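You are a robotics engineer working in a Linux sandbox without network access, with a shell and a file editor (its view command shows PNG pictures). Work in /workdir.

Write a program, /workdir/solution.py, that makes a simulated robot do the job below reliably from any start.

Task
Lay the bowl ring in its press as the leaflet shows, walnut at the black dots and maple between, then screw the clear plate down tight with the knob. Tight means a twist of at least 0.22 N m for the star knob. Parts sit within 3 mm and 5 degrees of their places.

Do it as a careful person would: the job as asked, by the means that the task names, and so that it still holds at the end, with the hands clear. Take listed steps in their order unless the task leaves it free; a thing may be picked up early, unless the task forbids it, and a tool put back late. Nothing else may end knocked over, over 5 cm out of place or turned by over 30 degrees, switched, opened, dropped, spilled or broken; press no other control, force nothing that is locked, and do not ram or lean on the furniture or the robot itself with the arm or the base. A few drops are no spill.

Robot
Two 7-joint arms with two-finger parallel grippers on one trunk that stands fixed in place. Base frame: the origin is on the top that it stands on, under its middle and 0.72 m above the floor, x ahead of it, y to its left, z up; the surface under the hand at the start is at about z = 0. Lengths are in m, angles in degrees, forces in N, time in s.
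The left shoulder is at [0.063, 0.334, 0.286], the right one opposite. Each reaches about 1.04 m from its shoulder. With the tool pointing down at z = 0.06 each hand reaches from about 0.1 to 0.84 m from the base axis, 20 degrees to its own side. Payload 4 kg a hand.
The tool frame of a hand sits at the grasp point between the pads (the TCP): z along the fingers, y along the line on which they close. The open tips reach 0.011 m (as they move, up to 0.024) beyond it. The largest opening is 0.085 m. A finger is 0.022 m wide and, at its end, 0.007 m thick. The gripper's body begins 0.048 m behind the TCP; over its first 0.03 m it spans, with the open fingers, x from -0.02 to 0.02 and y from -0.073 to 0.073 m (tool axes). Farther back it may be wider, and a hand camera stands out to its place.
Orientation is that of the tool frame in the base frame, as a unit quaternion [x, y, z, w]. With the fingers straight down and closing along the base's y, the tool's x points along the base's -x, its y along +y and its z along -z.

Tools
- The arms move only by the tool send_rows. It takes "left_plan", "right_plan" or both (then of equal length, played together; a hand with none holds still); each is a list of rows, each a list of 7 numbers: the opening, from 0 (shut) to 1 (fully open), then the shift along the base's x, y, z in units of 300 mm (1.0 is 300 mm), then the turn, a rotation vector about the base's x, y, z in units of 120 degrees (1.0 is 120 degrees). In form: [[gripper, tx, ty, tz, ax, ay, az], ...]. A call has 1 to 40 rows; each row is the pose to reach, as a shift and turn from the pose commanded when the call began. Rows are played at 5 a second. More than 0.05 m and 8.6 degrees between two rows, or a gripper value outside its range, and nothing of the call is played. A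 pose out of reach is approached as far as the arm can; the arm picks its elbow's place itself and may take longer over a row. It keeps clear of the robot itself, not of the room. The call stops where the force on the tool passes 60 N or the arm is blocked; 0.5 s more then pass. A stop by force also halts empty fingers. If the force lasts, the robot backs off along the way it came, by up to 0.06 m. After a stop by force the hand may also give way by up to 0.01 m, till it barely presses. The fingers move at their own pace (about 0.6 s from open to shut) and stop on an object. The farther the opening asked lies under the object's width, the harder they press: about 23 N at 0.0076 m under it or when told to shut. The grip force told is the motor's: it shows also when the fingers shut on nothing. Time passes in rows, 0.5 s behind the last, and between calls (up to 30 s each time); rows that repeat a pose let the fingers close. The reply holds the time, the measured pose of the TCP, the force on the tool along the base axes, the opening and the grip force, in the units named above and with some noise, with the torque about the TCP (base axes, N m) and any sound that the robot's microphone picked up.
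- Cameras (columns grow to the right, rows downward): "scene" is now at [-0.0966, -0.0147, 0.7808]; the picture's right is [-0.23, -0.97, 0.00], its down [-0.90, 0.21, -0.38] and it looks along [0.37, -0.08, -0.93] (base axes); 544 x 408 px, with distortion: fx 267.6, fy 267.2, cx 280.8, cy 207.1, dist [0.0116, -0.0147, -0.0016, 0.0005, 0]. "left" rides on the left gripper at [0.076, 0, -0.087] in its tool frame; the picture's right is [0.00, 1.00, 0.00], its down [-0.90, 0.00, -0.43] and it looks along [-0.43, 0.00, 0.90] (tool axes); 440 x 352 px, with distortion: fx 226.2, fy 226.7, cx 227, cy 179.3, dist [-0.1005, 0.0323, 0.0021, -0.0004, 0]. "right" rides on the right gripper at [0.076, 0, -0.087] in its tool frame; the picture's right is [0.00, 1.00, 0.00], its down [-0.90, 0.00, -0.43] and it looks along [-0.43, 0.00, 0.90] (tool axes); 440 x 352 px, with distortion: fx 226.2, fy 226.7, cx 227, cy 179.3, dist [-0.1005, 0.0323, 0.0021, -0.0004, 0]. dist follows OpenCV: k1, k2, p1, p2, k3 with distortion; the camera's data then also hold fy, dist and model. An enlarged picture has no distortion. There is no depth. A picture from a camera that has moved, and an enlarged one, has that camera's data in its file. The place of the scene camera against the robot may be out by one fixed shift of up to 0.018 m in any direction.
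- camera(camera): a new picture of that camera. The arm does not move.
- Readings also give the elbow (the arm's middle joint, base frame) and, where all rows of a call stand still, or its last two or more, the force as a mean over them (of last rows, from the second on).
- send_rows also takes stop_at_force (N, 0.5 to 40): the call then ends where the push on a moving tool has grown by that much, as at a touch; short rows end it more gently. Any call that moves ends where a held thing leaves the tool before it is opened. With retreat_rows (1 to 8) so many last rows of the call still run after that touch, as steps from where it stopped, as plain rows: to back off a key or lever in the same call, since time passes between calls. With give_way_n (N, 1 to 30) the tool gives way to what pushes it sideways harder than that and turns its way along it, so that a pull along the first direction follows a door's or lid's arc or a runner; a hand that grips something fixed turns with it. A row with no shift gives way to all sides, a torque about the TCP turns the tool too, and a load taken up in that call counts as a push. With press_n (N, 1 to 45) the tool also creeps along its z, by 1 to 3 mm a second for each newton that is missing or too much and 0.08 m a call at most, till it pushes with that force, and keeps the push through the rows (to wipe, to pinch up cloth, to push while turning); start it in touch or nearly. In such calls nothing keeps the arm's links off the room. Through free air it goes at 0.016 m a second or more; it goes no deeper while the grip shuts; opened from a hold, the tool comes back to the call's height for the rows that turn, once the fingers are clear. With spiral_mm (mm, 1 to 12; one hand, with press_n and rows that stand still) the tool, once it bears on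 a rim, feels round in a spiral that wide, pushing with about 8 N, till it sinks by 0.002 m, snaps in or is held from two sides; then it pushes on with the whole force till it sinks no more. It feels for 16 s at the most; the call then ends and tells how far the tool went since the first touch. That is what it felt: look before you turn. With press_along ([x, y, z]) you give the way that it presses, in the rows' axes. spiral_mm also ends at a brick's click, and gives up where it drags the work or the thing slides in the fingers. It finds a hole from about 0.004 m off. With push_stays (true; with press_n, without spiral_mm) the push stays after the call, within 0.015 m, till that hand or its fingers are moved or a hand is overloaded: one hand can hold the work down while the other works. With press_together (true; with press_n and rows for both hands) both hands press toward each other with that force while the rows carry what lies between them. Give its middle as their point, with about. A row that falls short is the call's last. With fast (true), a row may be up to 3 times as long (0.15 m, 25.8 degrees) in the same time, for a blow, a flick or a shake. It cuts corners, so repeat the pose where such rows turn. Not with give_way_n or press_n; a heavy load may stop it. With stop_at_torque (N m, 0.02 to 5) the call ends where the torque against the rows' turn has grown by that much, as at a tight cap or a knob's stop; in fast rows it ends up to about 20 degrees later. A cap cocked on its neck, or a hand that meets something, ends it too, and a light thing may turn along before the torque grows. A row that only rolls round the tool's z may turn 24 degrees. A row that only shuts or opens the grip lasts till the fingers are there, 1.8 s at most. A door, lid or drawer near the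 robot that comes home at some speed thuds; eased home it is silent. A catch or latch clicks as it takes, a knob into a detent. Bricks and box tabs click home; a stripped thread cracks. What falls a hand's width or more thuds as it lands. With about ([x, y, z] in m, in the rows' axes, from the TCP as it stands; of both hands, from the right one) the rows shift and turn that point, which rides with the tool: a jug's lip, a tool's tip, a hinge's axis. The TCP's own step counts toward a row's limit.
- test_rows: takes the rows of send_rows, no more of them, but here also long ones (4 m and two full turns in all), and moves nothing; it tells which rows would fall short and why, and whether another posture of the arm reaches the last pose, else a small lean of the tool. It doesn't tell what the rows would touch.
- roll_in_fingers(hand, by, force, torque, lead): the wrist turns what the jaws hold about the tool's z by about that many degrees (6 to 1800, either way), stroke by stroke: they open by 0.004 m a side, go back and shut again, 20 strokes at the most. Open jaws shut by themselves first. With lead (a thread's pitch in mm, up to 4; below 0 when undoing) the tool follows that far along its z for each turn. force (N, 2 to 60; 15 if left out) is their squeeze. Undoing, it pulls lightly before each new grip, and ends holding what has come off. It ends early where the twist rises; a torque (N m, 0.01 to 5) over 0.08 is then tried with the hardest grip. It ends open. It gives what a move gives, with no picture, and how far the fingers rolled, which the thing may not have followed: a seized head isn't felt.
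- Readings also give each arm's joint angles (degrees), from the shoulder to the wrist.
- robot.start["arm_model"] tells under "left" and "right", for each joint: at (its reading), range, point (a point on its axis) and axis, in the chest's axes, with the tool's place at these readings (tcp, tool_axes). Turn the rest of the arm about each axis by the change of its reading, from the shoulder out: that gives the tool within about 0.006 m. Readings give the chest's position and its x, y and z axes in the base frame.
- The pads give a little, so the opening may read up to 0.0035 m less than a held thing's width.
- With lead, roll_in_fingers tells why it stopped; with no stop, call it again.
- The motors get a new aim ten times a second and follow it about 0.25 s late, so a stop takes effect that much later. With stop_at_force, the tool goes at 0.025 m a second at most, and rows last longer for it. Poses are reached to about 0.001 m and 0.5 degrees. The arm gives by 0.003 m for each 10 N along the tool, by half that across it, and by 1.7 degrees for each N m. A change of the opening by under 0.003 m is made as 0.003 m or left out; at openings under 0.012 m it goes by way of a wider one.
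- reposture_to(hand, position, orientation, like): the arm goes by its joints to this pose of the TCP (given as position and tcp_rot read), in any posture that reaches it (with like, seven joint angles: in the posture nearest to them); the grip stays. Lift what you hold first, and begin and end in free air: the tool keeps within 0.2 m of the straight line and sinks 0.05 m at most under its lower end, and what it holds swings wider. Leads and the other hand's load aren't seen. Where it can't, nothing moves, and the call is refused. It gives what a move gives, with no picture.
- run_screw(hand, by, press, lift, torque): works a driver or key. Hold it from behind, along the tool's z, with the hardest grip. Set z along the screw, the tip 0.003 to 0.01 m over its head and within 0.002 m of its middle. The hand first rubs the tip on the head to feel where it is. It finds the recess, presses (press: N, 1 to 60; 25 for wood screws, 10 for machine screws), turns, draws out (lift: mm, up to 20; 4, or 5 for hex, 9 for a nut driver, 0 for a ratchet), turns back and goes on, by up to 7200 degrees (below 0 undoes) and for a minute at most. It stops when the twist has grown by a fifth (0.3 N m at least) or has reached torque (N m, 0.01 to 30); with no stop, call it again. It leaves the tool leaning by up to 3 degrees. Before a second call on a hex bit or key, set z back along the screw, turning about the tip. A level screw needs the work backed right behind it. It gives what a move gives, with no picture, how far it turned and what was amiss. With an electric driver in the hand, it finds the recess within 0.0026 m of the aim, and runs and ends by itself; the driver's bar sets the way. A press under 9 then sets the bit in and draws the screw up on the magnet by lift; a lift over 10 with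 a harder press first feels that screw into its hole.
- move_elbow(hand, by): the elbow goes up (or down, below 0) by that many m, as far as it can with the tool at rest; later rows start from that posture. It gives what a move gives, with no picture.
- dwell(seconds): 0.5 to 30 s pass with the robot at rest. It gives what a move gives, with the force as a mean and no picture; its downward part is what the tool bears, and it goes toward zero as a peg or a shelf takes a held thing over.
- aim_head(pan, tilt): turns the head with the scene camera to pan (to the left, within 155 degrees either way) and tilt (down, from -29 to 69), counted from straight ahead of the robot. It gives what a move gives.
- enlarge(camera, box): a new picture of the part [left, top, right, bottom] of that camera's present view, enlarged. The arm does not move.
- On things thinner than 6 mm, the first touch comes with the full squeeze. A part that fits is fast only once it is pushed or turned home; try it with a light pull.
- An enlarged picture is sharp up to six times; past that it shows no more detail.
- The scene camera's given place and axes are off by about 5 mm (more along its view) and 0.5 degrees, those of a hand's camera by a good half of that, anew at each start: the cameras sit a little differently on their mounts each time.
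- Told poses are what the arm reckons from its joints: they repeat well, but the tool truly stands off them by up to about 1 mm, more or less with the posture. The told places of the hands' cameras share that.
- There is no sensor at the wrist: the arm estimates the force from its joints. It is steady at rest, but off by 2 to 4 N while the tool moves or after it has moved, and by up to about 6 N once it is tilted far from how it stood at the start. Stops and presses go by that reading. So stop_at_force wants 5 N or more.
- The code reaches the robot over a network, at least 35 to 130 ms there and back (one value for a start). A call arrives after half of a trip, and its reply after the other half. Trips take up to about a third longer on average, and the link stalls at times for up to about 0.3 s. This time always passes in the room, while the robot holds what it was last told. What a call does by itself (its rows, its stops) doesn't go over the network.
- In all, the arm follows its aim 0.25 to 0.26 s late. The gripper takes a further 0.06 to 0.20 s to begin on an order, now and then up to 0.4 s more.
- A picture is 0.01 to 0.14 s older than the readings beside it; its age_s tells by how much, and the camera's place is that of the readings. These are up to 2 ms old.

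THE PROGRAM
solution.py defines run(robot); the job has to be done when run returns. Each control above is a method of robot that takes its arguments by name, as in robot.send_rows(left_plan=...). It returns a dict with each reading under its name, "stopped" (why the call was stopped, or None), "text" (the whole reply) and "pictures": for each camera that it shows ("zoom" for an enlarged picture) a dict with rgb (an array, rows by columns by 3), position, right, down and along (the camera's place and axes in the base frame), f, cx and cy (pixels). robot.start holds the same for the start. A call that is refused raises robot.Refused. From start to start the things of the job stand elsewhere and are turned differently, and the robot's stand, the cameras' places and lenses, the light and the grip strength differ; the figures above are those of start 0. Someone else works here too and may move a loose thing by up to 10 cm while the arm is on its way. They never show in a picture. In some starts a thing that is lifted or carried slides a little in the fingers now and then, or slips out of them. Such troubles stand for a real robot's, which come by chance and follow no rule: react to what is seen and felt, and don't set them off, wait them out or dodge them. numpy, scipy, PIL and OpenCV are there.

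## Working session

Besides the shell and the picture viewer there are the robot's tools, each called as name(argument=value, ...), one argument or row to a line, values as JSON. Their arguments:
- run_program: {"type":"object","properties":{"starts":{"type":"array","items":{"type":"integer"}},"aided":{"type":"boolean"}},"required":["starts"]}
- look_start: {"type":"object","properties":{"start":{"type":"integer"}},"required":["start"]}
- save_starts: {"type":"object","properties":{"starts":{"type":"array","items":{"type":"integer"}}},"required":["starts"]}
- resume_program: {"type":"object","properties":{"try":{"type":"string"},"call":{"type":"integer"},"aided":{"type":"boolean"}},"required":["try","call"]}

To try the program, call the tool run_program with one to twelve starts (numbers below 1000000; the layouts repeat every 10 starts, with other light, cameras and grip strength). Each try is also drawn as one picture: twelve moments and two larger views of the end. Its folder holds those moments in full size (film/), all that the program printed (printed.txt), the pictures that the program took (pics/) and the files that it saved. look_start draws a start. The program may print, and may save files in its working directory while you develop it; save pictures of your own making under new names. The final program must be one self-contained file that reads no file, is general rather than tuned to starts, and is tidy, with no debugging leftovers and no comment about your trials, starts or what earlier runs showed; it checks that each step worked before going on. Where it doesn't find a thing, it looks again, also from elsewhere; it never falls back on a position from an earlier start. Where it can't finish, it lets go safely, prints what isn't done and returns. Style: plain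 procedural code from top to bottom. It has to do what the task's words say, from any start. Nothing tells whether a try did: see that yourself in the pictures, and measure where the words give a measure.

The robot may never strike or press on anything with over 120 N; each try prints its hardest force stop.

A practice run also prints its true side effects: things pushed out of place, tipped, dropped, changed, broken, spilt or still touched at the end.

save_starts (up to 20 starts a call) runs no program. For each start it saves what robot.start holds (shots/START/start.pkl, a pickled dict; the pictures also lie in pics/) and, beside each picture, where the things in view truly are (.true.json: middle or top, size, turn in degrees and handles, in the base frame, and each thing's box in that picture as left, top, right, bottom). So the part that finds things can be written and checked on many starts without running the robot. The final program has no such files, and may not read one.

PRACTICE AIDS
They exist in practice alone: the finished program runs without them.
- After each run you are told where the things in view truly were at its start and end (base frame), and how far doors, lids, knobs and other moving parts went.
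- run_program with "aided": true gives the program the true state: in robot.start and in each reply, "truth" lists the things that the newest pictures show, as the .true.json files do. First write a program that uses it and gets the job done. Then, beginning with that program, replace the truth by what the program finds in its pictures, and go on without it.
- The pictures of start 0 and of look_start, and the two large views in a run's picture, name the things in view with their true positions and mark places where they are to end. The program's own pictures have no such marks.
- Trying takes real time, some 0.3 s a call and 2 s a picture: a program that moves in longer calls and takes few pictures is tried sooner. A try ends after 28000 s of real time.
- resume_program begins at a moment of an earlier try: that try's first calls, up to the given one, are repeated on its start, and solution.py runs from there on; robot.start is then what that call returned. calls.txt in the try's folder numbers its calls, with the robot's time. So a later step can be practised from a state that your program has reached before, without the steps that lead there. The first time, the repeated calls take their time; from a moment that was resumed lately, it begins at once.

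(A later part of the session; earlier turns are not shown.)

```bash
cd /workdir; ls; ls w src; wc -l src/*.py; cat w/build.sh; cat src/a_head.py src/b_arm.py
```

```text
__pycache__
pics
runs
shots
solution.py
src
start0
w
src:
a_head.py
b_arm.py
c_move.py
d_see.py
dev.py
e_parts.py
f_scan.py
f_survey.py
g_fetch.py
h_lay.py
i_clamp.py
j_main.py
x0.py
x1.py
x2.py
x3.py
x4.py
x5.py
x6.py
x7.py

w:
a.png
body.py
build.sh
geo.pkl
geo.py
geo2.py
geo3.py
ih.py
kin.py
lib.py
lp.py
m0.png
m1.png
m2.png
mont.py
mvs.py
sol.py
t1.py
t10.py
t11.py
t12.pkl
t12.py
t13.py
t2.py
t3.py
t4.py
t5.py
t6.py
t7.py
t8.py
t9.py
  101 src/a_head.py
  160 src/b_arm.py
   80 src/c_move.py
  194 src/d_see.py
   44 src/dev.py
  258 src/e_parts.py
  138 src/f_scan.py
  136 src/f_survey.py
  224 src/g_fetch.py
   73 src/h_lay.py
  114 src/i_clamp.py
   79 src/j_main.py
    0 src/x0.py
   28 src/x1.py
   36 src/x2.py
   26 src/x3.py
   14 src/x4.py
   26 src/x5.py
   22 src/x6.py
   15 src/x7.py
 1768 total
#!/bin/bash
cd /workdir; cat src/[a-k]_*.py > w/sol.py; cat w/sol.py $1 src/dev.py > solution.py; python3 -m py_compile solution.py
"""Lay the segmented bowl ring in its press and screw the clear plate down.

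Lengths are in metres, angles in degrees, forces in newtons. A pose is a pair
of a position and a rotation matrix in the base frame.
"""
from itertools import combinations, product
from types import SimpleNamespace

import cv2
import numpy as np
from scipy.ndimage import gaussian_filter
from scipy.optimize import least_squares
from scipy.sparse.csgraph import dijkstra
from scipy.spatial.transform import Rotation

# The robot.
SIDE = {"left": 1, "right": -1}
OTHER = {"left": "right", "right": "left"}
SHOULDER = {hand: np.array([0.06, 0.33 * side, 0.2858]) for hand, side in SIDE.items()}
UPPER_ARM, FOREARM, WRIST_TO_TCP = 0.4208, 0.3144, 0.3095
JOINT_LOW = np.array([-165, -118, -165, 14, -165, -110, -165])
JOINT_HIGH = np.array([165, 118, 165, 141, 165, 110, 165])
PARKED = np.array([-90, 10, 0, 103, 0, 67, 0.0])
FULL_OPENING, SHUT = 0.085, 0.013
FINGER_TIP, FINGER_PLAY = 0.024, 0.0065
# Balls (x, y, z, radius) that cover the hand, in its tool frame, and the trunk.
HAND_BALLS = np.array(
    [[0, 0, z, 0.047] for z in (-0.26, -0.21, -0.16)]
    + [[0, 0, -0.11, 0.043], [0.076, 0, -0.095, 0.028], [-0.05, 0, -0.11, 0.033]]
    + [[0.055, y, -0.165, 0.033] for y in (-0.022, 0.022)]
    + [[0, y, -0.06, 0.032] for y in (-0.034, 0.034)]
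    + [[0, y, -0.015, 0.022] for y in (-0.022, 0.022)]
    + [[0, y, 0.012, 0.014] for y in (-0.02, 0.02)])
TRUNK_BALLS = np.array(
    [[0, 0, 0.015, 0.053], [0.045, 0, 0.065, 0.037], [-0.045, 0, 0.09, 0.04],
     [-0.09, 0, 0.11, 0.048], [-0.13, 0, 0.85, 0.13]]
    + [[0.042 - 0.26 * z, 0, z, 0.028] for z in np.arange(0.1, 0.76, 0.04)])

# The bench.
BENCH_HALF_WIDTH = 0.58
LEAFLET_HALF_WIDTH, LEAFLET_HEIGHT, LEAFLET_DEPTH, LEAFLET_LEAN = 0.21, 0.265, 0.195, 28.7
SHELF_DEPTH, SHELF_UNDERSIDE = 0.155, 0.55
# The least heights at which the tool travels and at which a held part is carried.
HOVER, CARRY = 0.125, 0.098
# Thresholds on the tints, against the blue top, of wood and brass and of red plastic.
WARM, RED = 0.44, 0.25

# The press.
BOARD_HALF, BOARD_TOP, FENCE_TOP, ROD_TOP = 0.095, 0.018, 0.025, 0.074
DOT_CIRCLE, DOT_RADIUS, SLOT_CIRCLE = 0.072, 0.0044, 0.04975
RING_TOP, PLATE_TOP, BOSS_TOP = 0.04, 0.05, 0.068
SCAN_HALF, SCAN_HEIGHT = 0.125, 0.1
STRAY_EVIDENCE = {"maple": 13, "plate": 13, "knob": 13}
KNOB_WIDTH, THREAD_PITCH_MM = 0.043, 1.25
# In N m: the twist that counts as tight, and the one to screw the knob to.
TIGHT, TIGHTEN_TO = 0.22, 0.35
WOODS, LIGHT_KINDS = ("walnut", "maple"), ("maple", "plate")
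CLUTTER_CELL = 0.002
MOST_MISHAPS = 14
OFF = np.zeros(3)


class Trouble(Exception):
    """A step did not work."""


# ---------------------------------------------------------------- geometry

def turn(axes, angles):
    return Rotation.from_euler(axes, angles, degrees=True).as_matrix()


def level(heading):
    """Horizontal unit vector."""
    return np.array([np.cos(np.radians(heading)), np.sin(np.radians(heading)), 0.0])


def heading_of(vector):
    return np.degrees(np.arctan2(vector[1], vector[0]))


def wrap(angle, period=360):
    return (angle + period / 2) % period - period / 2


def up(height):
    return np.array([0.0, 0.0, height])


def apart(one, other):
    """Distance as seen from above."""
    return np.linalg.norm((one - other)[..., :2], axis=-1)


def tool_axes(closing, pitch=0):
    """Fingers that close along a direction and point down, or lean so that the camera rises."""
    down = closing[2] * closing - up(1)
    down /= np.linalg.norm(down)
    return np.c_[np.cross(closing, down), closing, down] @ turn("Y", pitch)


# ---------------------------------------------------------------- arm planning

def arm_chain(hand, joints):
    """Elbow, wrist, TCP and tool axes for each row of joint angles."""
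    q = np.atleast_2d(joints) * np.array([-1, 0, 1, 0, 1, 0, 1]) * SIDE[hand]
    q[:, 1::2] = np.atleast_2d(joints)[:, 1::2]
    q[:, 6] += 180
    axes = turn("ZY", q[:, :2])
    elbow = SHOULDER[hand] + UPPER_ARM * axes[:, :, 2]
    axes = axes @ turn("ZY", q[:, 2:4])
    wrist = elbow + FOREARM * axes[:, :, 2]
    axes = axes @ turn("ZYZ", q[:, 4:])
    return elbow, wrist, wrist + WRIST_TO_TCP * axes[:, :, 2], axes


def solve_arm(hand, position, axes, swivel):
    """Joint angles for a tool pose, the elbow swung aside by swivel; None out of reach."""
    reach = position - WRIST_TO_TCP * axes[:, 2] - SHOULDER[hand]
    length = np.linalg.norm(reach)
    if not 0.24 < length < UPPER_ARM + FOREARM:
        return None
    line = reach / length
    over = up(1) - line[2] * line
    over /= np.linalg.norm(over)
    out = level(swivel)[0] * over + level(swivel)[1] * np.cross(over, line)
    part = (UPPER_ARM ** 2 - FOREARM ** 2 + length ** 2) / (2 * length)
    upper = part * line + np.sqrt(UPPER_ARM ** 2 - part ** 2) * out
    frame, q = np.eye(3), []
    for link, near in ((upper, heading_of(reach)), (reach - upper, 0), (axes[:, 2], 0)):
        link = frame.T @ link
        twist, bend = heading_of(link), heading_of([link[2], np.hypot(link[0], link[1])])
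        if abs(wrap(twist - near)) > 90:
            twist, bend = wrap(twist + 180), -bend
        q += [twist, bend]
        frame = frame @ turn("ZY", [twist, bend])
    q = np.array(q + [heading_of(-frame.T @ axes[:, 0])])
    q[::2] *= SIDE[hand] * np.array([-1, 1, 1, 1])
    return q if np.all((q > JOINT_LOW) & (q < JOINT_HIGH)) else None


def column_balls(hand):
    return np.array([[*SHOULDER[hand][:2], z, 0.05 if z < 0.25 else 0.065]
                     for z in np.linspace(0.03, 0.286, 8)])


def arm_balls(hand, joints, tool_balls):
    """Centres and radii of balls that cover the moving links; the hand's come last."""
    elbow, wrist, tcp, axes = arm_chain(hand, joints)
    links = [SHOULDER[hand] + t * (elbow - SHOULDER[hand]) for t in np.linspace(0.2, 1, 7)]
    links += [elbow + t * (wrist - elbow) for t in np.linspace(0.2, 1, 5)]
    tool = tcp[:, None] + np.einsum("nij,kj->nki", axes, tool_balls[:, :3])
    radii = [0.052] * 6 + [0.065] + [0.047] * 4 + [0.056] + list(tool_balls[:, 3])
    return np.concatenate([np.stack(links, 1), tool], 1), np.array(radii)


def ball_gap(centres, radii, balls):
    gaps = np.linalg.norm(centres[:, :, None] - balls[:, :3], axis=3) - balls[:, 3]
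    return (gaps.min(2) - radii).min(1)


def clearance(job, hand, joints, other_joints=None):
    """Least distance of the arm from the room and the rest of the robot, for each posture."""
    tool_balls = np.vstack([HAND_BALLS, job.load])
    centres, radii = arm_balls(hand, joints, tool_balls)
    other = OTHER[hand]
    if other_joints is None:
        other_joints = job.reading[other + "_joint angles"]
    theirs, their_radii = arm_balls(other, other_joints, HAND_BALLS)
    robot = np.vstack([TRUNK_BALLS, column_balls(other), np.c_[theirs[0], their_radii]])
    rod = np.array([[*job.press[:2], ROD_TOP - 0.005, 0.005]])
    tool = np.arange(len(radii) - len(tool_balls), len(radii))
    body = tool[tool_balls[:, 2] < -0.05]
    gaps = [ball_gap(centres, radii, robot),
            ball_gap(centres[:, tool], radii[tool], column_balls(hand)),
            ball_gap(centres[:, body], radii[body] - 0.012, rod),
            (centres[:, body, 2] - radii[body]).min(1)]
    z = centres[..., 2]
    to_wall = (job.wall.middle - centres) @ job.wall.normal
    room = np.minimum(to_wall, np.maximum(to_wall - SHELF_DEPTH, SHELF_UNDERSIDE - z))
    offset = centres - job.leaflet.middle
    behind = offset @ job.leaflet.normal
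    aside = np.abs(offset @ np.cross(up(1), job.leaflet.normal))
    face = z * level(LEAFLET_LEAN)[1] - behind * level(LEAFLET_LEAN)[0]
    leaflet = np.max([face, z - LEAFLET_HEIGHT, aside - job.leaflet.half_width,
                      behind - LEAFLET_DEPTH], axis=0)
    gaps.append((np.minimum(room, leaflet) - radii).min(1))
    return np.min(gaps, axis=0)


def best_posture(job, hand, positions, axes):
    """A near posture, elbow high and clear, that serves for all positions: angles and cost."""
    best = (None, np.inf)
    for swivel in (0, -12, 12, -25, 25, -40, 40, -55, 55):
        cost = abs(swivel) / 25
        if cost >= best[1]:
            break
        joints = [solve_arm(hand, position, axes, swivel) for position in np.atleast_2d(positions)]
        if all(q is not None for q in joints) and np.ptp(joints, axis=0).max() < 45:
            gap = clearance(job, hand, np.array(joints), PARKED).min()
            cost += 150 * max(0, 0.025 - gap)
            cost += np.abs(joints[0] - job.reading[hand + "_joint angles"]).max() / 300
            if gap > 0.004 and cost < best[1]:
                best = (joints[0], cost)
    return best


def leg_is_clear(job, hand, start, end, margin, floor):
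    """Whether the straight way between two postures, joint by joint, is free."""
    steps = np.linspace(0, 1, 3 + int(np.abs(end - start).max() / 2.5))[:, None]
    joints = start + steps * (end - start)
    _, _, tcp, axes = arm_chain(hand, joints)
    load = tcp[:, 2:] + axes[:, 2] @ job.load[:, :3].T - job.load[:, 3]
    bow = np.linalg.norm(tcp - tcp[0] - steps * (tcp[-1] - tcp[0]), axis=1).max()
    lowest = max(floor, min(tcp[0, 2], tcp[-1, 2]) - 0.035)
    if bow > 0.13 or tcp[:, 2].min() < lowest or np.any(load < 0.04):
        return False
    gaps = clearance(job, hand, joints)
    away = np.minimum(steps, 1 - steps)[:, 0] * np.abs(end - start).max()
    return bool(np.all(gaps >= np.minimum(0.015, margin + away * 0.0005)))


def plan_route(job, hand, goal):
    """Postures that lead from the present one to the goal, found on a random road map."""
    nodes = [np.array(job.reading[hand + "_joint angles"], float), goal]
    ends = arm_chain(hand, np.array(nodes))[2]
    margin = min(0.015, clearance(job, hand, np.array(nodes)).min() - 0.004)
    floor = min(HOVER + 0.012, ends[:, 2].min()) - 0.01
    checked = {}
    for count in (2, 30, 70, 140):
        while len(nodes) < count:
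            share = job.random.choice([0, 1, job.random.random()])
            position = ends[0] + share * (ends[1] - ends[0]) + job.random.normal(0, 0.1, 3)
            position[2] = job.random.uniform(HOVER + 0.012, 0.3)
            axes = tool_axes(level(heading_of(position - SHOULDER[hand]) - 90))
            q = solve_arm(hand, position, axes, job.random.normal(0, 22))
            if q is not None:
                q[6] = nodes[0][6] + job.random.random() * (goal[6] - nodes[0][6])
                if clearance(job, hand, q)[0] > 0.02:
                    nodes.append(q)
        steps = np.abs(np.array(nodes)[:, None] - np.array(nodes))
        costs = steps.max(2) + 0.2 * steps.sum(2) + 15
        while True:
            for (i, j), clear in checked.items():
                if not clear:
                    costs[i, j] = costs[j, i] = 0
            before = dijkstra(costs, indices=1, return_predecessors=True)[1]
            if before[0] < 0:
                break
            path = [0]
            while path[-1] != 1:
                path.append(int(before[path[-1]]))
            legs = list(zip(path, path[1:]))
            for i, j in legs:
                if (i, j) not in checked:
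                    checked[i, j] = leg_is_clear(job, hand, nodes[i], nodes[j], margin, floor)
            if all(checked[leg] for leg in legs):
                return [nodes[i] for i in path[1:]]
    raise Trouble(f"the {hand} arm has no clear way")
```

```bash
cd /workdir; cat src/c_move.py src/d_see.py
```

```text
# ---------------------------------------------------------------- moving

def tool_pose(job, hand):
    return (np.array(job.reading[hand + "_position"]),
            Rotation.from_quat(job.reading[hand + "_tcp_rot"]).as_matrix())


def command(job, hand, control, aim=None, **arguments):
    """Call a control that moves a hand; keep the readings and the pose that it now aims at."""
    if control != "send_rows":
        arguments["hand"] = hand
    try:
        reply = getattr(job.robot, control)(**arguments)
    except job.robot.Refused as refusal:
        raise Trouble(f"the {hand} arm refused: {refusal}")
    job.reading.update(reply)
    stopped = reply["stopped"]
    job.aim[hand] = tool_pose(job, hand) if aim is None or stopped else aim
    guarded = any(key.startswith(("stop_at", "press_n", "torque")) for key in arguments)
    if stopped and ("left the tool" in stopped or not guarded):
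        raise Trouble(stopped)
    return reply


def travel(job, hand, goal):
    """Go through free air to a posture."""
    if goal is None:
        raise Trouble(f"the {hand} arm cannot reach there")
    route = plan_route(job, hand, goal)
    _, _, positions, all_axes = arm_chain(hand, np.array(route))
    for q, aim in zip(route, zip(positions, all_axes)):
        command(job, hand, "reposture_to", aim, position=aim[0].tolist(), like=q.tolist(),
                orientation=Rotation.from_matrix(aim[1]).as_quat().tolist())


def play(job, hand, shifts, twists, aim=None, **options):
    """Play rows of shifts and turns from the commanded pose."""
    opening = np.full(len(shifts), job.opening[hand] / FULL_OPENING)
    options[hand + "_plan"] = np.c_[opening, shifts / 0.3, twists / 120].tolist()
    return command(job, hand, "send_rows", aim, **options)


def move(job, hand, position, axes=None, rest=0, **options):
    """Move the tool in a straight line."""
    start, start_axes = job.aim[hand]
    axes = start_axes if axes is None else axes
    shift = position - start
    twist = Rotation.from_matrix(axes @ start_axes.T).as_rotvec(degrees=True)
    count = int(max(np.linalg.norm(shift) / 0.02, np.linalg.norm(twist) / 6) + 1)
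    shares = np.minimum(np.arange(1, count + rest + 1) / count, 1)[:, None]
    reply = play(job, hand, shares * shift, shares * twist, (position, axes), **options)
    if reply["stopped"]:
        share = (job.aim[hand][0] - start) @ shift / (shift @ shift)
        job.aim[hand] = (start + share * shift, axes)
    return reply


def set_opening(job, hand, width):
    job.opening[hand] = width
    move(job, hand, job.aim[hand][0], rest=2)
    return job.reading[hand + "_width"]


def park(job, hand):
    """Swing an arm out to its side, away from the work."""
    if np.abs(job.reading[hand + "_joint angles"] - PARKED).max() > 10:
        travel(job, hand, PARKED)


def posture_over(job, hand, point, height, pitches=(0, 20, 40), headings=range(0, 360, 30)):
    """A near and easy posture with the tool aimed at a point from that far above, or None."""
    best = (None, np.inf)
    for pitch, heading in product(pitches, headings):
        if pitch / 8 < best[1]:
            axes = tool_axes(level(heading), pitch)
            q, cost = best_posture(job, hand, point - height * axes[:, 2], axes)
            best = min(best, (q, cost + pitch / 8), key=lambda option: option[1])
    return best[0]


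# ---------------------------------------------------------------- pictures

def project(picture, points):
    """Pixels at which points of the base frame show."""
    offset = np.asarray(points, float) - picture["position"]
    depth = np.maximum(offset @ picture["along"], 1e-3)
    x, y = offset @ picture["right"] / depth, offset @ picture["down"] / depth
    if "dist" in picture:
        k1, k2, p1, p2, k3 = picture["dist"]
        r2 = np.minimum(x * x + y * y, 2.5)
        gain = 1 + r2 * (k1 + r2 * (k2 + r2 * k3))
        x, y = (x * gain + 2 * p1 * x * y + p2 * (r2 + 2 * x * x),
                y * gain + 2 * p2 * x * y + p1 * (r2 + 2 * y * y))
    return np.stack([picture["f"] * x + picture["cx"],
                     picture.get("fy", picture["f"]) * y + picture["cy"]], -1)


def sample(image, pixels):
    """An image's values at a grid of pixels; NaN outside it."""
    pixels = np.clip(pixels, -9999, 9999).astype(np.float32)
    return cv2.remap(image.astype(np.float32), pixels[..., 0], pixels[..., 1], cv2.INTER_LINEAR,
                     borderValue=(np.nan,) * 4)


def remounted(picture, error):
    """The picture with its camera shifted and turned by a mounting error, in its own axes."""
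    axes = np.c_[picture["right"], picture["down"], picture["along"]]
    right, down, along = (axes @ Rotation.from_rotvec(error[3:]).as_matrix()).T
    return dict(picture, position=picture["position"] + axes @ error[:3],
                right=right, down=down, along=along)


def take_picture(job, camera, target=None, radius=None):
    """A whole picture, or one enlarged to show that radius around a target."""
    if target is None:
        picture = job.robot.camera(camera=camera)["pictures"][camera]
    else:
        lens = camera_now(job, camera)
        height, width = lens["rgb"].shape[:2]
        half = lens["f"] * radius / ((target - lens["position"]) @ lens["along"])
        half = np.minimum(half * np.array([width / height, 1]), [width / 2, height / 2])
        middle = np.clip(project(lens, target), half, np.array([width, height]) - half)
        box = np.clip(np.r_[middle - half, middle + half], 0, [width, height] * 2)
        picture = job.robot.enlarge(camera=camera, box=box.round().tolist())["pictures"]["zoom"]
    picture = remounted(picture, job.mount_error[camera])
    if camera != "scene":
        picture["fingers"] = finger_mask(job, camera, picture)
    return picture


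def finger_mask(job, hand, picture):
    """The pixels of a hand camera's picture that its own fingers cover."""
    half = job.reading[hand + "_width"] / 2
    tip = FINGER_TIP - 0.012 * (2 * half / FULL_OPENING) ** 3
    finger = [(half, tip), (half + 0.007, tip), (half + 0.02, tip - 0.03), (half + 0.03, -0.05),
              (half, tip - 0.04)]
    palm = finger[2:] + [(0, -0.05), (0, -0.04)]
    bodies = [np.array([[x, side * y, z] for y, z in outline for x in (-0.018, 0.012)])
              for side in (1, -1) for outline in (finger, palm)]
    return np.any([fill_outline(picture, placed(body, tool_pose(job, hand))) for body in bodies], 0)


def camera_now(job, camera):
    """The data of a camera as it stands, worked out from an earlier picture."""
    lens = job.lens[camera]
    if camera == "scene":
        return lens
    position, axes = tool_pose(job, camera)
    return dict(lens, position=position + axes @ lens["position"],
                **{key: axes @ lens[key] for key in ("right", "down", "along")})


def ground_grid(middle, half_x, half_y, cell):
    """A level grid of points; rows run along x, columns along y."""
    x, y = np.meshgrid(np.arange(-half_x, half_x, cell), np.arange(-half_y, half_y, cell),
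                       indexing="ij")
    return middle + np.stack([x, y, np.zeros_like(x)], -1)


def disc(size):
    return cv2.getStructuringElement(cv2.MORPH_ELLIPSE, (size, size))


def tints(rgb):
    """Red over blue, red over green and brightness, as logarithms."""
    red, green, blue = np.moveaxis(np.log(rgb.astype(np.float32) + 4), 2, 0)
    overexposed = rgb[..., 0] > 247
    red = np.where(overexposed, np.maximum(red, green + 0.8 * (green - blue)), red)
    return np.stack([red - blue, red - green, green], -1)


def tints_against_bench(picture):
    """The picture's tints less those of the blue bench top, which cancels the light's cast."""
    image = tints(picture["rgb"])
    pixels = image.reshape(-1, 3)
    pixels = pixels[pixels[:, 2] > np.percentile(pixels[:, 2], 20)]
    blue = pixels[pixels[:, 0] < np.percentile(pixels[:, 0], 4) + 0.17]
    return image - np.median(blue, axis=0)


def fill_outline(picture, points):
    """Mask of the pixels that a convex body covers."""
    mask = np.zeros(picture["rgb"].shape[:2], np.uint8)
    pixels = np.clip(project(picture, points), -3000, 3000)
    return cv2.fillConvexPoly(mask, cv2.convexHull((pixels * 8).round().astype(np.int32)), 1,
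                              shift=3) > 0


def prism(outline, *heights):
    return np.array([[x, y, z] for z in heights for x, y in outline])


def polygon(radius, corners, first=0.0):
    return [radius * level(first + 360 * k / corners)[:2] for k in range(corners)]


def placed(points, pose):
    return pose[0] + points @ pose[1].T


# ---------------------------------------------------------------- the room and the press

def strongest_line(points, length):
    """The line across the view, of at most that length, which most points lie on."""
    best = (0, None)
    for heading in np.arange(-30, 30.1, 1.0):
        ahead, aside = points @ level(heading), points @ level(heading + 90)
        for distance in np.unique((ahead / 0.004).round()) * 0.004:
            on = np.sort(aside[np.abs(ahead - distance) < 0.005])
            if len(on) > best[0]:
                counts = np.searchsorted(on, on + length) - np.arange(len(on))
                first = int(counts.argmax())
                if counts[first] > best[0]:
                    best = (counts[first], (heading, distance, on[first:first + counts[first]]))
    if best[0] < 30:
        return None
    heading, distance, on = best[1]
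    middle = distance * level(heading) + (on[0] + on[-1]) / 2 * level(heading + 90)
    return SimpleNamespace(middle=middle, normal=level(heading), half_width=length - np.ptp(on) / 2)


def find_room(picture):
    """The wall and the foot of the leaflet: where the blue bench top ends, away from the robot."""
    grid = ground_grid(np.array([0.65, 0, 0]), 0.4, 0.9, 0.005)
    view = sample(tints_against_bench(picture), project(picture, grid))
    blue = (view[..., 0] < 0.2) & (view[..., 2] > -0.8)
    ends = blue[:-11] & blue[2:-9] & blue[3:-8] & ~blue[4:-7] & ~blue[5:-6]
    white = (view[5:-6, :, 0] < 0.55) & (view[5:-6, :, 2] > 0.3)
    wood = view[11:, :, 0] > 0.65
    points = grid[2:-9]
    return strongest_line(points[ends & wood & ~white], 2.0), \
        strongest_line(points[ends & white], 2 * LEAFLET_HALF_WIDTH + 0.01)


def find_press(picture):
    """The middle of the press: a white hub and a white fence on a yellow board."""
    cell = 0.004
    grid = ground_grid(np.array([0.25, 0, FENCE_TOP]), 0.45, 0.7, cell)
    warm = np.nan_to_num(sample(tints_against_bench(picture), project(picture, grid))[..., 0])
    radius = np.linalg.norm(ground_grid(np.zeros(3), 0.102, 0.102, cell) + [0.002, 0.002, 0], axis=2)
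    bands = [cv2.filter2D(warm, -1, band / band.sum(), borderType=cv2.BORDER_CONSTANT)
             for band in (np.float32((radius > a) & (radius < b))
                          for a, b in ((0, 0.03), (0.042, 0.06), (0.069, 0.079), (0.087, 0.096)))]
    score = np.minimum(bands[1], bands[3]) - np.maximum(bands[0], bands[2])
    best = np.unravel_index(score.argmax(), score.shape)
    return grid[best] * [1, 1, 0] if score[best] > 0.15 else None


def find_dots(picture, middle):
    """Pixels of the four black dots on the fence, and the heading of the first; None if unseen."""
    cell = 0.0007
    grid = ground_grid(middle + up(FENCE_TOP), 0.1, 0.1, cell)
    view = sample(picture["rgb"].max(2), project(picture, grid))
    view = np.nan_to_num(view, nan=np.nanmedian(view))
    around = cv2.morphologyEx(view, cv2.MORPH_CLOSE, disc(19))
    dark = cv2.GaussianBlur(1 - view / np.maximum(around, 1), (0, 0), 3)
    peaks = (dark == cv2.dilate(dark, np.ones((15, 15)))) & (dark > 0.4)
    peaks &= np.abs(np.linalg.norm(grid - middle, axis=2) - np.hypot(DOT_CIRCLE, FENCE_TOP)) < 0.014
    spots = []
    for row, column in np.argwhere(peaks):
        window = np.s_[max(row - 9, 0):row + 10, max(column - 9, 0):column + 10]
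        weight = np.clip((0.7 - view[window] / around[row, column]) / 0.3, 0, 1)
        if 0.5 < weight.sum() * cell ** 2 / (np.pi * DOT_RADIUS ** 2) < 1.6:
            spots.append(np.tensordot(weight, grid[window], 2) / weight.sum())
    for four in combinations(spots, 4):
        centre = np.mean(four, axis=0)
        four = np.array(sorted(four, key=lambda spot: heading_of(spot - centre)))
        headings = np.array([heading_of(spot - centre) for spot in four]) - 90 * np.arange(4)
        if np.ptp(headings) < 3 and np.allclose(np.linalg.norm(four - centre, axis=1),
                                                DOT_CIRCLE, atol=0.004):
            return four
    return None
```

```bash
cd /workdir; cat src/e_parts.py src/f_scan.py
```

```text
# ---------------------------------------------------------------- the loose parts

def shape_of(kind):
    """The body of a part that the fingers take: a prism about the part's origin.

    A segment's x points at its long side. Depth is how far the finger tips go
    past the origin; the foot is what the part stands on.
    """
    if kind == "plate":
        return SimpleNamespace(outline=polygon(0.017, 24), half=0.009, depth=0.005, radius=0.071,
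                               foot=prism(polygon(0.071, 12), -0.019), period=10)
    if kind == "knob":
        star = [(0.0201 + 0.0016 * np.cos(np.radians(6 * a))) * level(a)[:2]
                for a in range(0, 360, 10)]
        foot = np.vstack([prism(polygon(0.0087, 12), -0.0165), prism(polygon(0.0215, 12), -0.0065)])
        return SimpleNamespace(outline=star, half=0.0065, depth=0.008, radius=0.022, foot=foot,
                               period=60)
    trapezoid = [(0.014, -0.026), (0.014, 0.026), (-0.014, 0.0144), (-0.014, -0.0144)]
    return SimpleNamespace(outline=trapezoid, half=0.011, depth=0.001, radius=0.03,
                           foot=prism(trapezoid, -0.011), period=360)


def rest_height(kind, axes):
    """How high a part's origin is when it touches a level top, turned like that."""
    return -(np.vstack([corners_of(kind), shape_of(kind).foot]) @ axes[2]).min()


def corners_of(kind):
    shape = shape_of(kind)
    return prism(shape.outline, -shape.half, shape.half)


def press_pose(job):
    return job.press, turn("Z", job.press_heading)


def press_mask(job, picture):
    press = press_pose(job)
    board = prism(polygon(np.sqrt(2) * (BOARD_HALF + 0.001), 4, 45), 0, BOARD_TOP)
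    ring = prism(polygon(0.07, 8, 22.5), BOARD_TOP, BOARD_TOP + 0.022)
    return fill_outline(picture, placed(board, press)) | fill_outline(picture, placed(ring, press))


def kind_of(warm, red, bright):
    """The part that has these tints against the bench."""
    redness = red - 0.4 * warm
    if redness > RED:
        return "knob"
    if redness - 0.1 * bright > 0.055:
        return "walnut"
    return "plate" if warm > 0.76 and warm - 0.3 * bright > 0.68 else "maple"


def wood_of(tint):
    return "walnut" if kind_of(*tint) == "walnut" else "maple"


def beyond_leaflet(job, points):
    """Which points lie over or under the leaflet."""
    offset = points - job.leaflet.middle
    return (offset @ job.leaflet.normal > 0) & (
        np.abs(offset @ np.cross(up(1), job.leaflet.normal)) < job.leaflet.half_width)


def spot_parts(job, picture):
    """The loose parts that a picture shows on the bench: rough place, likely kind, and light."""
    cell = 0.002
    grid = ground_grid(np.array([0.25, 0, 0.014]), 0.55, 0.9, cell)
    pixels = project(picture, grid)
    view = cv2.GaussianBlur(sample(tints_against_bench(picture), pixels), (0, 0), 0.7)
    hidden = beyond_leaflet(job, grid) | ~(sample(press_mask(job, picture), pixels) < 0.5)
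    hidden |= (grid - job.wall.middle) @ job.wall.normal > -0.02
    hidden |= np.abs((grid - job.press) @ np.cross(up(1), job.wall.normal)) > BENCH_HALF_WIDTH
    unseen = ~(sample(picture.get("fingers", picture["rgb"][..., 0] < 0), pixels) < 0.5)
    warm = (view[..., 0] > WARM) & (view[..., 2] > -1.5) & ~hidden & ~unseen
    solid = cv2.morphologyEx(np.uint8(warm), cv2.MORPH_OPEN, disc(7))
    count, labels, boxes, _ = cv2.connectedComponentsWithStats(solid)
    spots = []
    for label in range(1, count):
        left, top, wide, high, area = boxes[label]
        if not 3.5e-4 < area * cell ** 2 < 7e-3 or max(wide, high) * cell > 0.14:
            continue
        window = np.s_[max(top - 12, 0):top + high + 12, max(left - 12, 0):left + wide + 12]
        blob = np.uint8(labels[window] == label)
        if np.sum(cv2.dilate(blob, disc(3)) & unseen[window]) > 4:
            continue
        around = view[window][(cv2.dilate(blob, disc(21)) > cv2.dilate(blob, disc(7)))
                              & ~hidden[window] & ~unseen[window]]
        bench = around[around[:, 0] < 0.2]
        on_bench = len(bench) > 0.25 * len(around)
        light = np.array([0, 0, 0.5 * np.median(bench[:, 2]) if on_bench else 0])
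        points, colours = grid[window][blob > 0], view[window][blob > 0] - light
        lengthwise = np.linalg.svd(points - points.mean(0), full_matrices=False)[0][:, 0]
        pieces = max(1, round(area * cell ** 2 / 1.8e-3))
        for piece in np.array_split(np.argsort(lengthwise), pieces):
            tint = np.median(colours[piece], axis=0)
            kind = kind_of(*tint)
            on_plate = kind in LIGHT_KINDS and np.mean(around[:, 0] < WARM) > 0.7
            if (on_bench or on_plate) and tint[2] > -1.1:
                spots.append(SimpleNamespace(kind=kind, position=points[piece].mean(0), light=light))
    return spots


def match_outline(job, picture, kind, near):
    """For each way of resting, the pose near a place whose outline best covers a part's tint."""
    cell, height = 0.001, 0.014
    grid = ground_grid(near * [1, 1, 0] + up(height), 0.06, 0.06, cell)
    pixels = project(picture, grid)
    view = sample(tints_against_bench(picture), pixels)
    votes = np.clip((view[..., 0] - WARM + 0.08) / 0.1, -1, 1)
    votes[(view[..., 1] - 0.4 * view[..., 0] > RED) != (kind == "knob")] = -1
    votes[~(sample(press_mask(job, picture), pixels) < 0.5) | ~(view[..., 2] > -1.6)] = -0.1
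    votes = np.nan_to_num(votes)
    eye, matches = picture["position"], []
    for rest in rests_of(kind):
        best = SimpleNamespace(score=-np.inf)
        origin = grid[60, 60] * [1, 1, 0] + up(rest_height(kind, rest))
        for heading in range(0, shape_of(kind).period if abs(rest[2, 2]) > 0.99 else 360, 10):
            pose = (origin, turn("Z", heading) @ rest)
            corners = placed(corners_of(kind), pose)
            flat = eye + (corners - eye) * (height - eye[2]) / (corners[:, 2:] - eye[2])
            outline = ((flat - grid[15, 15])[:, 1::-1] / cell * 8).round().astype(np.int32)
            body = cv2.fillConvexPoly(np.zeros((91, 91), np.float32), cv2.convexHull(outline), 1,
                                      shift=3)
            template = body - 0.5 * (cv2.dilate(body, disc(7)) - body)
            scores = cv2.matchTemplate(votes, template, cv2.TM_CCORR)
            row, column = np.unravel_index(scores.argmax(), scores.shape)
            if scores[row, column] > best.score:
                best = SimpleNamespace(
                    kind=kind, score=scores[row, column], axes=pose[1],
                    position=origin + cell * np.array([row - 15, column - 15, 0]),
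                    cover=np.mean(votes[row:row + 91, column:column + 91][body > 0] > 0))
        matches.append(best)
    return matches


def visible_edges(kind, pose, eye):
    """Points on the edges that show from the eye, and the edges' directions, in part axes."""
    shape, corners = shape_of(kind), corners_of(kind)
    eye, count = (eye - pose[0]) @ pose[1], len(shape.outline)
    after = (np.arange(count) + 1) % count
    normals = np.cross(corners[after] - corners[:count], up(1))
    facing = np.sum(normals * (eye - corners[:count]), axis=1) > 0
    edges = []
    for i, j in enumerate(after):
        if facing[i] or eye[2] < -shape.half:
            edges.append(corners[[i, j]])
        if facing[i] or eye[2] > shape.half:
            edges.append(corners[[count + i, count + j]])
        if facing[i] != facing[j] or (count == 4 and facing[i]):
            edges.append(corners[[j, count + j]])
    if kind == "plate":
        hole = prism(polygon(0.0043, 16), shape.half, shape.half)
        edges += [hole[[i, i + 1]] for i in range(16)]
    points, directions = [], []
    for start, end in edges:
        pieces = 1 + int(np.linalg.norm(end - start) / 0.0025)
        points += [start + (k + 0.5) / pieces * (end - start) for k in range(pieces)]
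        directions += [(end - start) / np.linalg.norm(end - start)] * pieces
    return np.array(points), np.array(directions)


def fit_edges(picture, kind, pose, slides, hinge, reach):
    """Slide a part along two directions and turn it about an axis till its edges fit the picture.

    Gives the pose and a measure of the fit between 0 and 1.
    """
    log = np.log(picture["rgb"].astype(np.float32) + 15)
    colours = np.stack([log.mean(2), 1.5 * (log[..., 0] - log[..., 2]),
                        2.5 * (log[..., 0] + log[..., 2] - 2 * log[..., 1]) / 2], -1)
    scale = picture["f"] / ((pose[0] - picture["position"]) @ picture["along"])
    step = min(0.001, reach / 3)
    while step > 0.00008:
        blur = max(0.9, 0.5 * step * scale)
        smooth = cv2.GaussianBlur(colours, (0, 0), blur)
        slope_v, slope_u = np.gradient(smooth * 2.5 * blur, axis=(0, 1))
        points, directions = visible_edges(kind, pose, picture["position"])
        offsets = np.arange(-round(reach / step), round(reach / step) + 1) * step
        trials = np.stack(np.meshgrid(offsets, offsets, offsets), -1).reshape(-1, 3)
        positions = pose[0] + trials[:, :2] @ np.array(slides)
        all_axes = Rotation.from_rotvec(trials[:, 2:] / 0.028 * hinge).as_matrix() @ pose[1]
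        pixels, ahead = (project(picture, positions[:, None] + p @ all_axes.transpose(0, 2, 1))
                         for p in (points, points + 0.001 * directions))
        along = ahead - pixels
        along /= np.linalg.norm(along, axis=2, keepdims=True) + 1e-9
        across = sample(slope_u, pixels) * along[..., 1:] - sample(slope_v, pixels) * along[..., :1]
        contrast = np.nan_to_num(np.linalg.norm(across, axis=2))
        scores = np.mean(contrast / (contrast + 0.2), axis=1)
        best = int(scores.argmax())
        pose, reach, step = (positions[best], all_axes[best]), 1.6 * step, 0.4 * step
    return pose, scores[best]


def rests_of(kind):
    """The ways in which a part can rest on a level top, the proper one first."""
    if kind in WOODS:
        return [np.eye(3)] + [turn("YZ", [90, -face]) for face in (0, 180, 112.5)]
    if kind == "knob":
        return [np.eye(3), turn("Y", 180)] + [turn("YZ", [tilt, spin]) for tilt in (38, 90)
                                              for spin in (0, 20, 40)]
    return [np.eye(3)]


def knob_likeness(picture, pose):
    """How well the red star and the black collar, posed like that, agree with the picture."""
    rim = np.array(shape_of("knob").outline)
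    lobes = [np.vstack([np.roll(rim, 3 - k, axis=0)[:7], [0, 0]]) for k in range(0, len(rim), 6)]
    star = np.any([fill_outline(picture, placed(prism(lobe, -0.0065, 0.0065), pose))
                   for lobe in lobes], axis=0)
    collar = fill_outline(picture, placed(prism(polygon(0.0087, 12), -0.0165, -0.0065), pose))
    if (picture["position"] - pose[0]) @ pose[1][:, 2] < -0.0065:
        star &= ~collar
    collar &= ~star
    warm, red, bright = np.moveaxis(tints_against_bench(picture), 2, 0)
    is_red = (red - 0.4 * warm > RED) & fill_outline(picture, placed(2 * corners_of("knob"), pose))
    is_black = (bright < -0.5) & ~is_red
    wrong = np.sum(star != is_red) + np.sum(collar & ~is_black) - 0.5 * np.sum(collar & is_black)
    return 1 - wrong / max(is_red.sum(), 1)


def is_level(part):
    return part.axes[2, 2] > 0.995


def locate_part(job, picture, spot):
    """The kind and exact pose of a part that was spotted in a picture; None if no shape fits."""
    kinds = LIGHT_KINDS if spot.kind in LIGHT_KINDS else [spot.kind]
    matches = [match for kind in kinds for match in match_outline(job, picture, kind, spot.position)]
    enough = 0.8 * max(match.score for match in matches)
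    matches = [match for match in matches if match.cover > 0.7 and match.score > enough]
    for part in matches:
        pose = (part.position, part.axes)
        pose, part.fit = fit_edges(picture, part.kind, pose, np.eye(3)[:2], up(1), 0.004)
        if part.kind == "knob":
            for hinge, reach in ((pose[1][:, 2], 0.005), (up(1), 0.002)):
                pose, part.fit = fit_edges(picture, "knob", pose, np.eye(3)[:2], hinge, reach)
            part.fit *= knob_likeness(picture, pose)
        part.position, part.axes = pose
        part.fit += 0.03 * is_level(part) - 0.05 * (part.kind != spot.kind)
    if not matches:
        return None
    part = max(matches, key=lambda match: match.fit)
    part.others = [(m.kind, round(float(m.fit), 2)) for m in matches if m is not part]
    image, pose = tints_against_bench(picture), (part.position, part.axes)
    core, own = (fill_outline(picture, placed(scale * corners_of(part.kind), pose))
                 for scale in (0.8, 1.15))
    if not core.any():
        return None
    if part.kind in WOODS:
        part.kind = wood_of(np.median(image[core], axis=0) - spot.light)
    grid = ground_grid(part.position * [1, 1, 0] + up(BOARD_TOP), 0.06, 0.06, CLUTTER_CELL)
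    pixels = project(picture, grid)
    view = sample(image, pixels)
    own |= picture.get("fingers", False)
    part.clutter = grid[(view[..., 0] > WARM) & (view[..., 2] > -1.1) & (sample(own, pixels) < 0.5)]
    return part


# ---------------------------------------------------------------- the press in three dimensions

def slot_pose(job, slot):
    heading = job.press_heading + 45 * slot
    return job.press + SLOT_CIRCLE * level(heading) + up(BOARD_TOP + 0.011), turn("Z", heading)


def covered(points, outline, pose, margin=0.0):
    """Which points lie over an upright convex outline, widened by a margin."""
    corners = np.array(outline)
    sides = np.roll(corners, -1, axis=0) - corners
    normals = sides[:, ::-1] * [1, -1] / np.linalg.norm(sides, axis=1, keepdims=True)
    local = ((points - pose[0]) @ pose[1])[..., :2]
    return np.all(local @ normals.T < np.sum(corners * normals, axis=1) + margin, axis=-1)


def known_heights(job, points):
    """How high the press, with what has been laid in it, stands over the points."""
    press, heights = press_pose(job), np.zeros(points.shape[:-1])
    for apothem, corners, height in ((BOARD_HALF, 4, BOARD_TOP), (0.078, 8, FENCE_TOP),
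                                     (0.065, 8, BOARD_TOP), (0.0345, 8, 0.024)):
        outline = polygon(apothem / np.cos(np.pi / corners), corners, 180 / corners)
        heights[covered(points, outline, press)] = height
    for slot in job.laid:
        heights[covered(points, shape_of("maple").outline, slot_pose(job, slot), 0.0005)] = RING_TOP
    if job.plate_on:
        heights[covered(points, polygon(shape_of("plate").radius, 16), press)] = PLATE_TOP
        heights[covered(points, shape_of("plate").outline, press)] = BOSS_TOP
    heights[covered(points, polygon(0.0045, 8), press)] = ROD_TOP
    return heights


def view_all_round(job, middle):
    """Pictures of a place from as many sides as the main hand can take them."""
    hand, pictures = job.main, []
    park(job, OTHER[hand])
    set_opening(job, hand, FULL_OPENING)
    postures = []
    for heading in range(0, 360, 60):
        point = middle + 0.02 * level(heading - 90)
        postures.append(posture_over(job, hand, point, 0.185, (0, 12), (heading, heading + 25)))
    postures = [q for q in postures if q is not None]
    postures.sort(key=lambda q: -q[6] * np.sign(job.reading[hand + "_joint angles"][6]))
    for q in postures:
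        travel(job, hand, q)
        pictures.append(take_picture(job, hand, middle + up(0.03), SCAN_HALF))
    if len(pictures) < 3:
        raise Trouble("the press cannot be viewed from enough sides")
    return pictures


def compare_views(pictures, middle):
    """For each millimetre cube over a place: how much the views of it disagree, and its tints."""
    grid = ground_grid(middle, SCAN_HALF, SCAN_HALF, 0.001)
    images = []
    for picture in pictures:
        image = tints_against_bench(picture)
        grain = image[..., 2] - cv2.GaussianBlur(image[..., 2], (0, 0), 4)
        images.append(np.dstack([cv2.GaussianBlur(image, (0, 0), 1), 0.2 * np.tanh(grain / 0.05)]))
    discord, colours = [], []
    for height in np.arange(0, SCAN_HEIGHT, 0.001):
        views = np.array([sample(image, project(picture, grid + up(height)))
                          for image, picture in zip(images, pictures)])
        ranked, count = np.sort(views, axis=0), np.isfinite(views).sum(0, keepdims=True)
        median = (np.take_along_axis(ranked, (count - 1) // 2, 0)
                  + np.take_along_axis(ranked, count // 2, 0))[0] / 2
        misfit = np.abs(views - median) @ np.float32([1, 0, 0.3, 1])
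        discord.append(np.fmin(misfit, 0.15).mean(0))
        colours.append(np.nan_to_num(median[..., :3]).astype(np.float16))
    return SimpleNamespace(grid=grid, discord=np.array(discord), colours=np.array(colours))


def slot_content(job, scan, slot):
    """The wood of the segment that sits level and fully down in a slot, or None."""
    pose = slot_pose(job, slot)
    core = covered(scan.grid, shape_of("maple").outline, pose, -0.004)
    left = (scan.grid - pose[0]) @ pose[1][:, 1] > 0
    heights = [0.001 * scan.discord[:, core & half].mean(1).argmin() for half in (left, ~left)]
    tint = np.median(scan.colours[round(RING_TOP * 1000), core].astype(float), axis=0)
    print("   slot", slot, np.round(heights, 3), tint.round(2))
    return wood_of(tint) if np.allclose(heights, RING_TOP - 0.0005, atol=0.003) else None


def surface_of(kind):
    """Points about 3 mm apart on a part's surface, and their normals times their areas."""
    shape = shape_of(kind)
    flat = ground_grid(np.zeros(3), 0.03, 0.03, 0.003).reshape(-1, 3)
    flat = flat[covered(flat, shape.outline, (np.zeros(3), np.eye(3)))]
    patches = [(point + up(side * shape.half), up(side * 9e-6)) for point in flat for side in (1, -1)]
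    rim = prism(shape.outline, 0)
    for start, end in zip(rim, np.roll(rim, -1, axis=0)):
        pieces = 1 + int(np.linalg.norm(end - start) / 0.004)
        for k, share in product(range(pieces), (-0.8, -0.4, 0, 0.4, 0.8)):
            patches.append((start + (k + 0.5) / pieces * (end - start) + up(share * shape.half),
                            np.cross(end - start, up(0.4 * shape.half)) / pieces))
    return np.array(patches).transpose(1, 0, 2)


def find_stray(job, scan, kind):
    """A part posed to explain where the views contradict the press as it is known, or None.

    Random poses are bred: the best are kept and nudged, less in each round.
    """
    known = (known_heights(job, scan.grid) * 1000).round().astype(int)
    gain = np.take_along_axis(scan.discord, known[None], 0) - scan.discord
    redness = scan.colours[..., 1] - 0.4 * scan.colours[..., 0]
    gain[(scan.colours[..., 0] < WARM) | ((redness > RED) != (kind == "knob"))] = -0.03
    gain[:, beyond_leaflet(job, scan.grid)] = -0.03
    gain[np.arange(len(gain))[:, None, None] < known + 5] = -0.03
    points, areas = surface_of(kind)
    rough = gaussian_filter(gain, (1.5, 3, 3))
    seeds = job.random.choice(np.argwhere(rough >= np.percentile(rough, 99.8)), 6000)
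    positions = scan.grid[seeds[:, 1], seeds[:, 2]]
    positions[:, 2] = 0.001 * seeds[:, 0] - shape_of(kind).half
    axes = Rotation.from_quat(job.random.normal(size=(len(seeds), 4))).as_matrix()
    for blur, spreads in ((2, (6, 5, 4, 4, 3, 3)), (1, (3, 2, 2, 1.5, 1.5, 1, 1, 0.7, 0.7, 0.5))):
        volume = gaussian_filter(gain, blur)
        for spread in spreads:
            cells = positions[:, None] + points @ axes.transpose(0, 2, 1) - scan.grid[0, 0]
            x, y, z = (1000 * cells).round().astype(int).transpose(2, 0, 1)
            x, y = np.clip([x, y], 0, len(known) - 1)
            facing = 1e6 * np.maximum(axes[:, 2] @ areas.T, 0)
            scores = np.sum(volume[np.clip(z, 0, len(gain) - 1), x, y] * facing, axis=1)
            scores -= 0.1 * np.clip(known[x, y] - z - 1, 0, 5).sum(1)
            best = np.argsort(-scores)[:150]
            nudges = job.random.normal(0, 0.001 * spread, (1500, 6))
            nudges[:150] = 0
            positions = np.tile(positions[best], (10, 1)) + 0.6 * nudges[:, :3]
            axes = (Rotation.from_rotvec(nudges[:, 3:] / 0.025).as_matrix()
                    @ np.tile(axes[best], (10, 1, 1)))
    print("stray", kind, positions[0].round(3), axes[0][:, 2].round(2), round(scores.max(), 1))
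    if scores.max() < STRAY_EVIDENCE[kind]:
        return None
    right_way_up = axes[0] @ turn("X", 180 * (axes[0][2, 2] < 0))
    return SimpleNamespace(kind=kind, position=positions[0], axes=right_way_up,
                           clutter=np.zeros((0, 3)))
```

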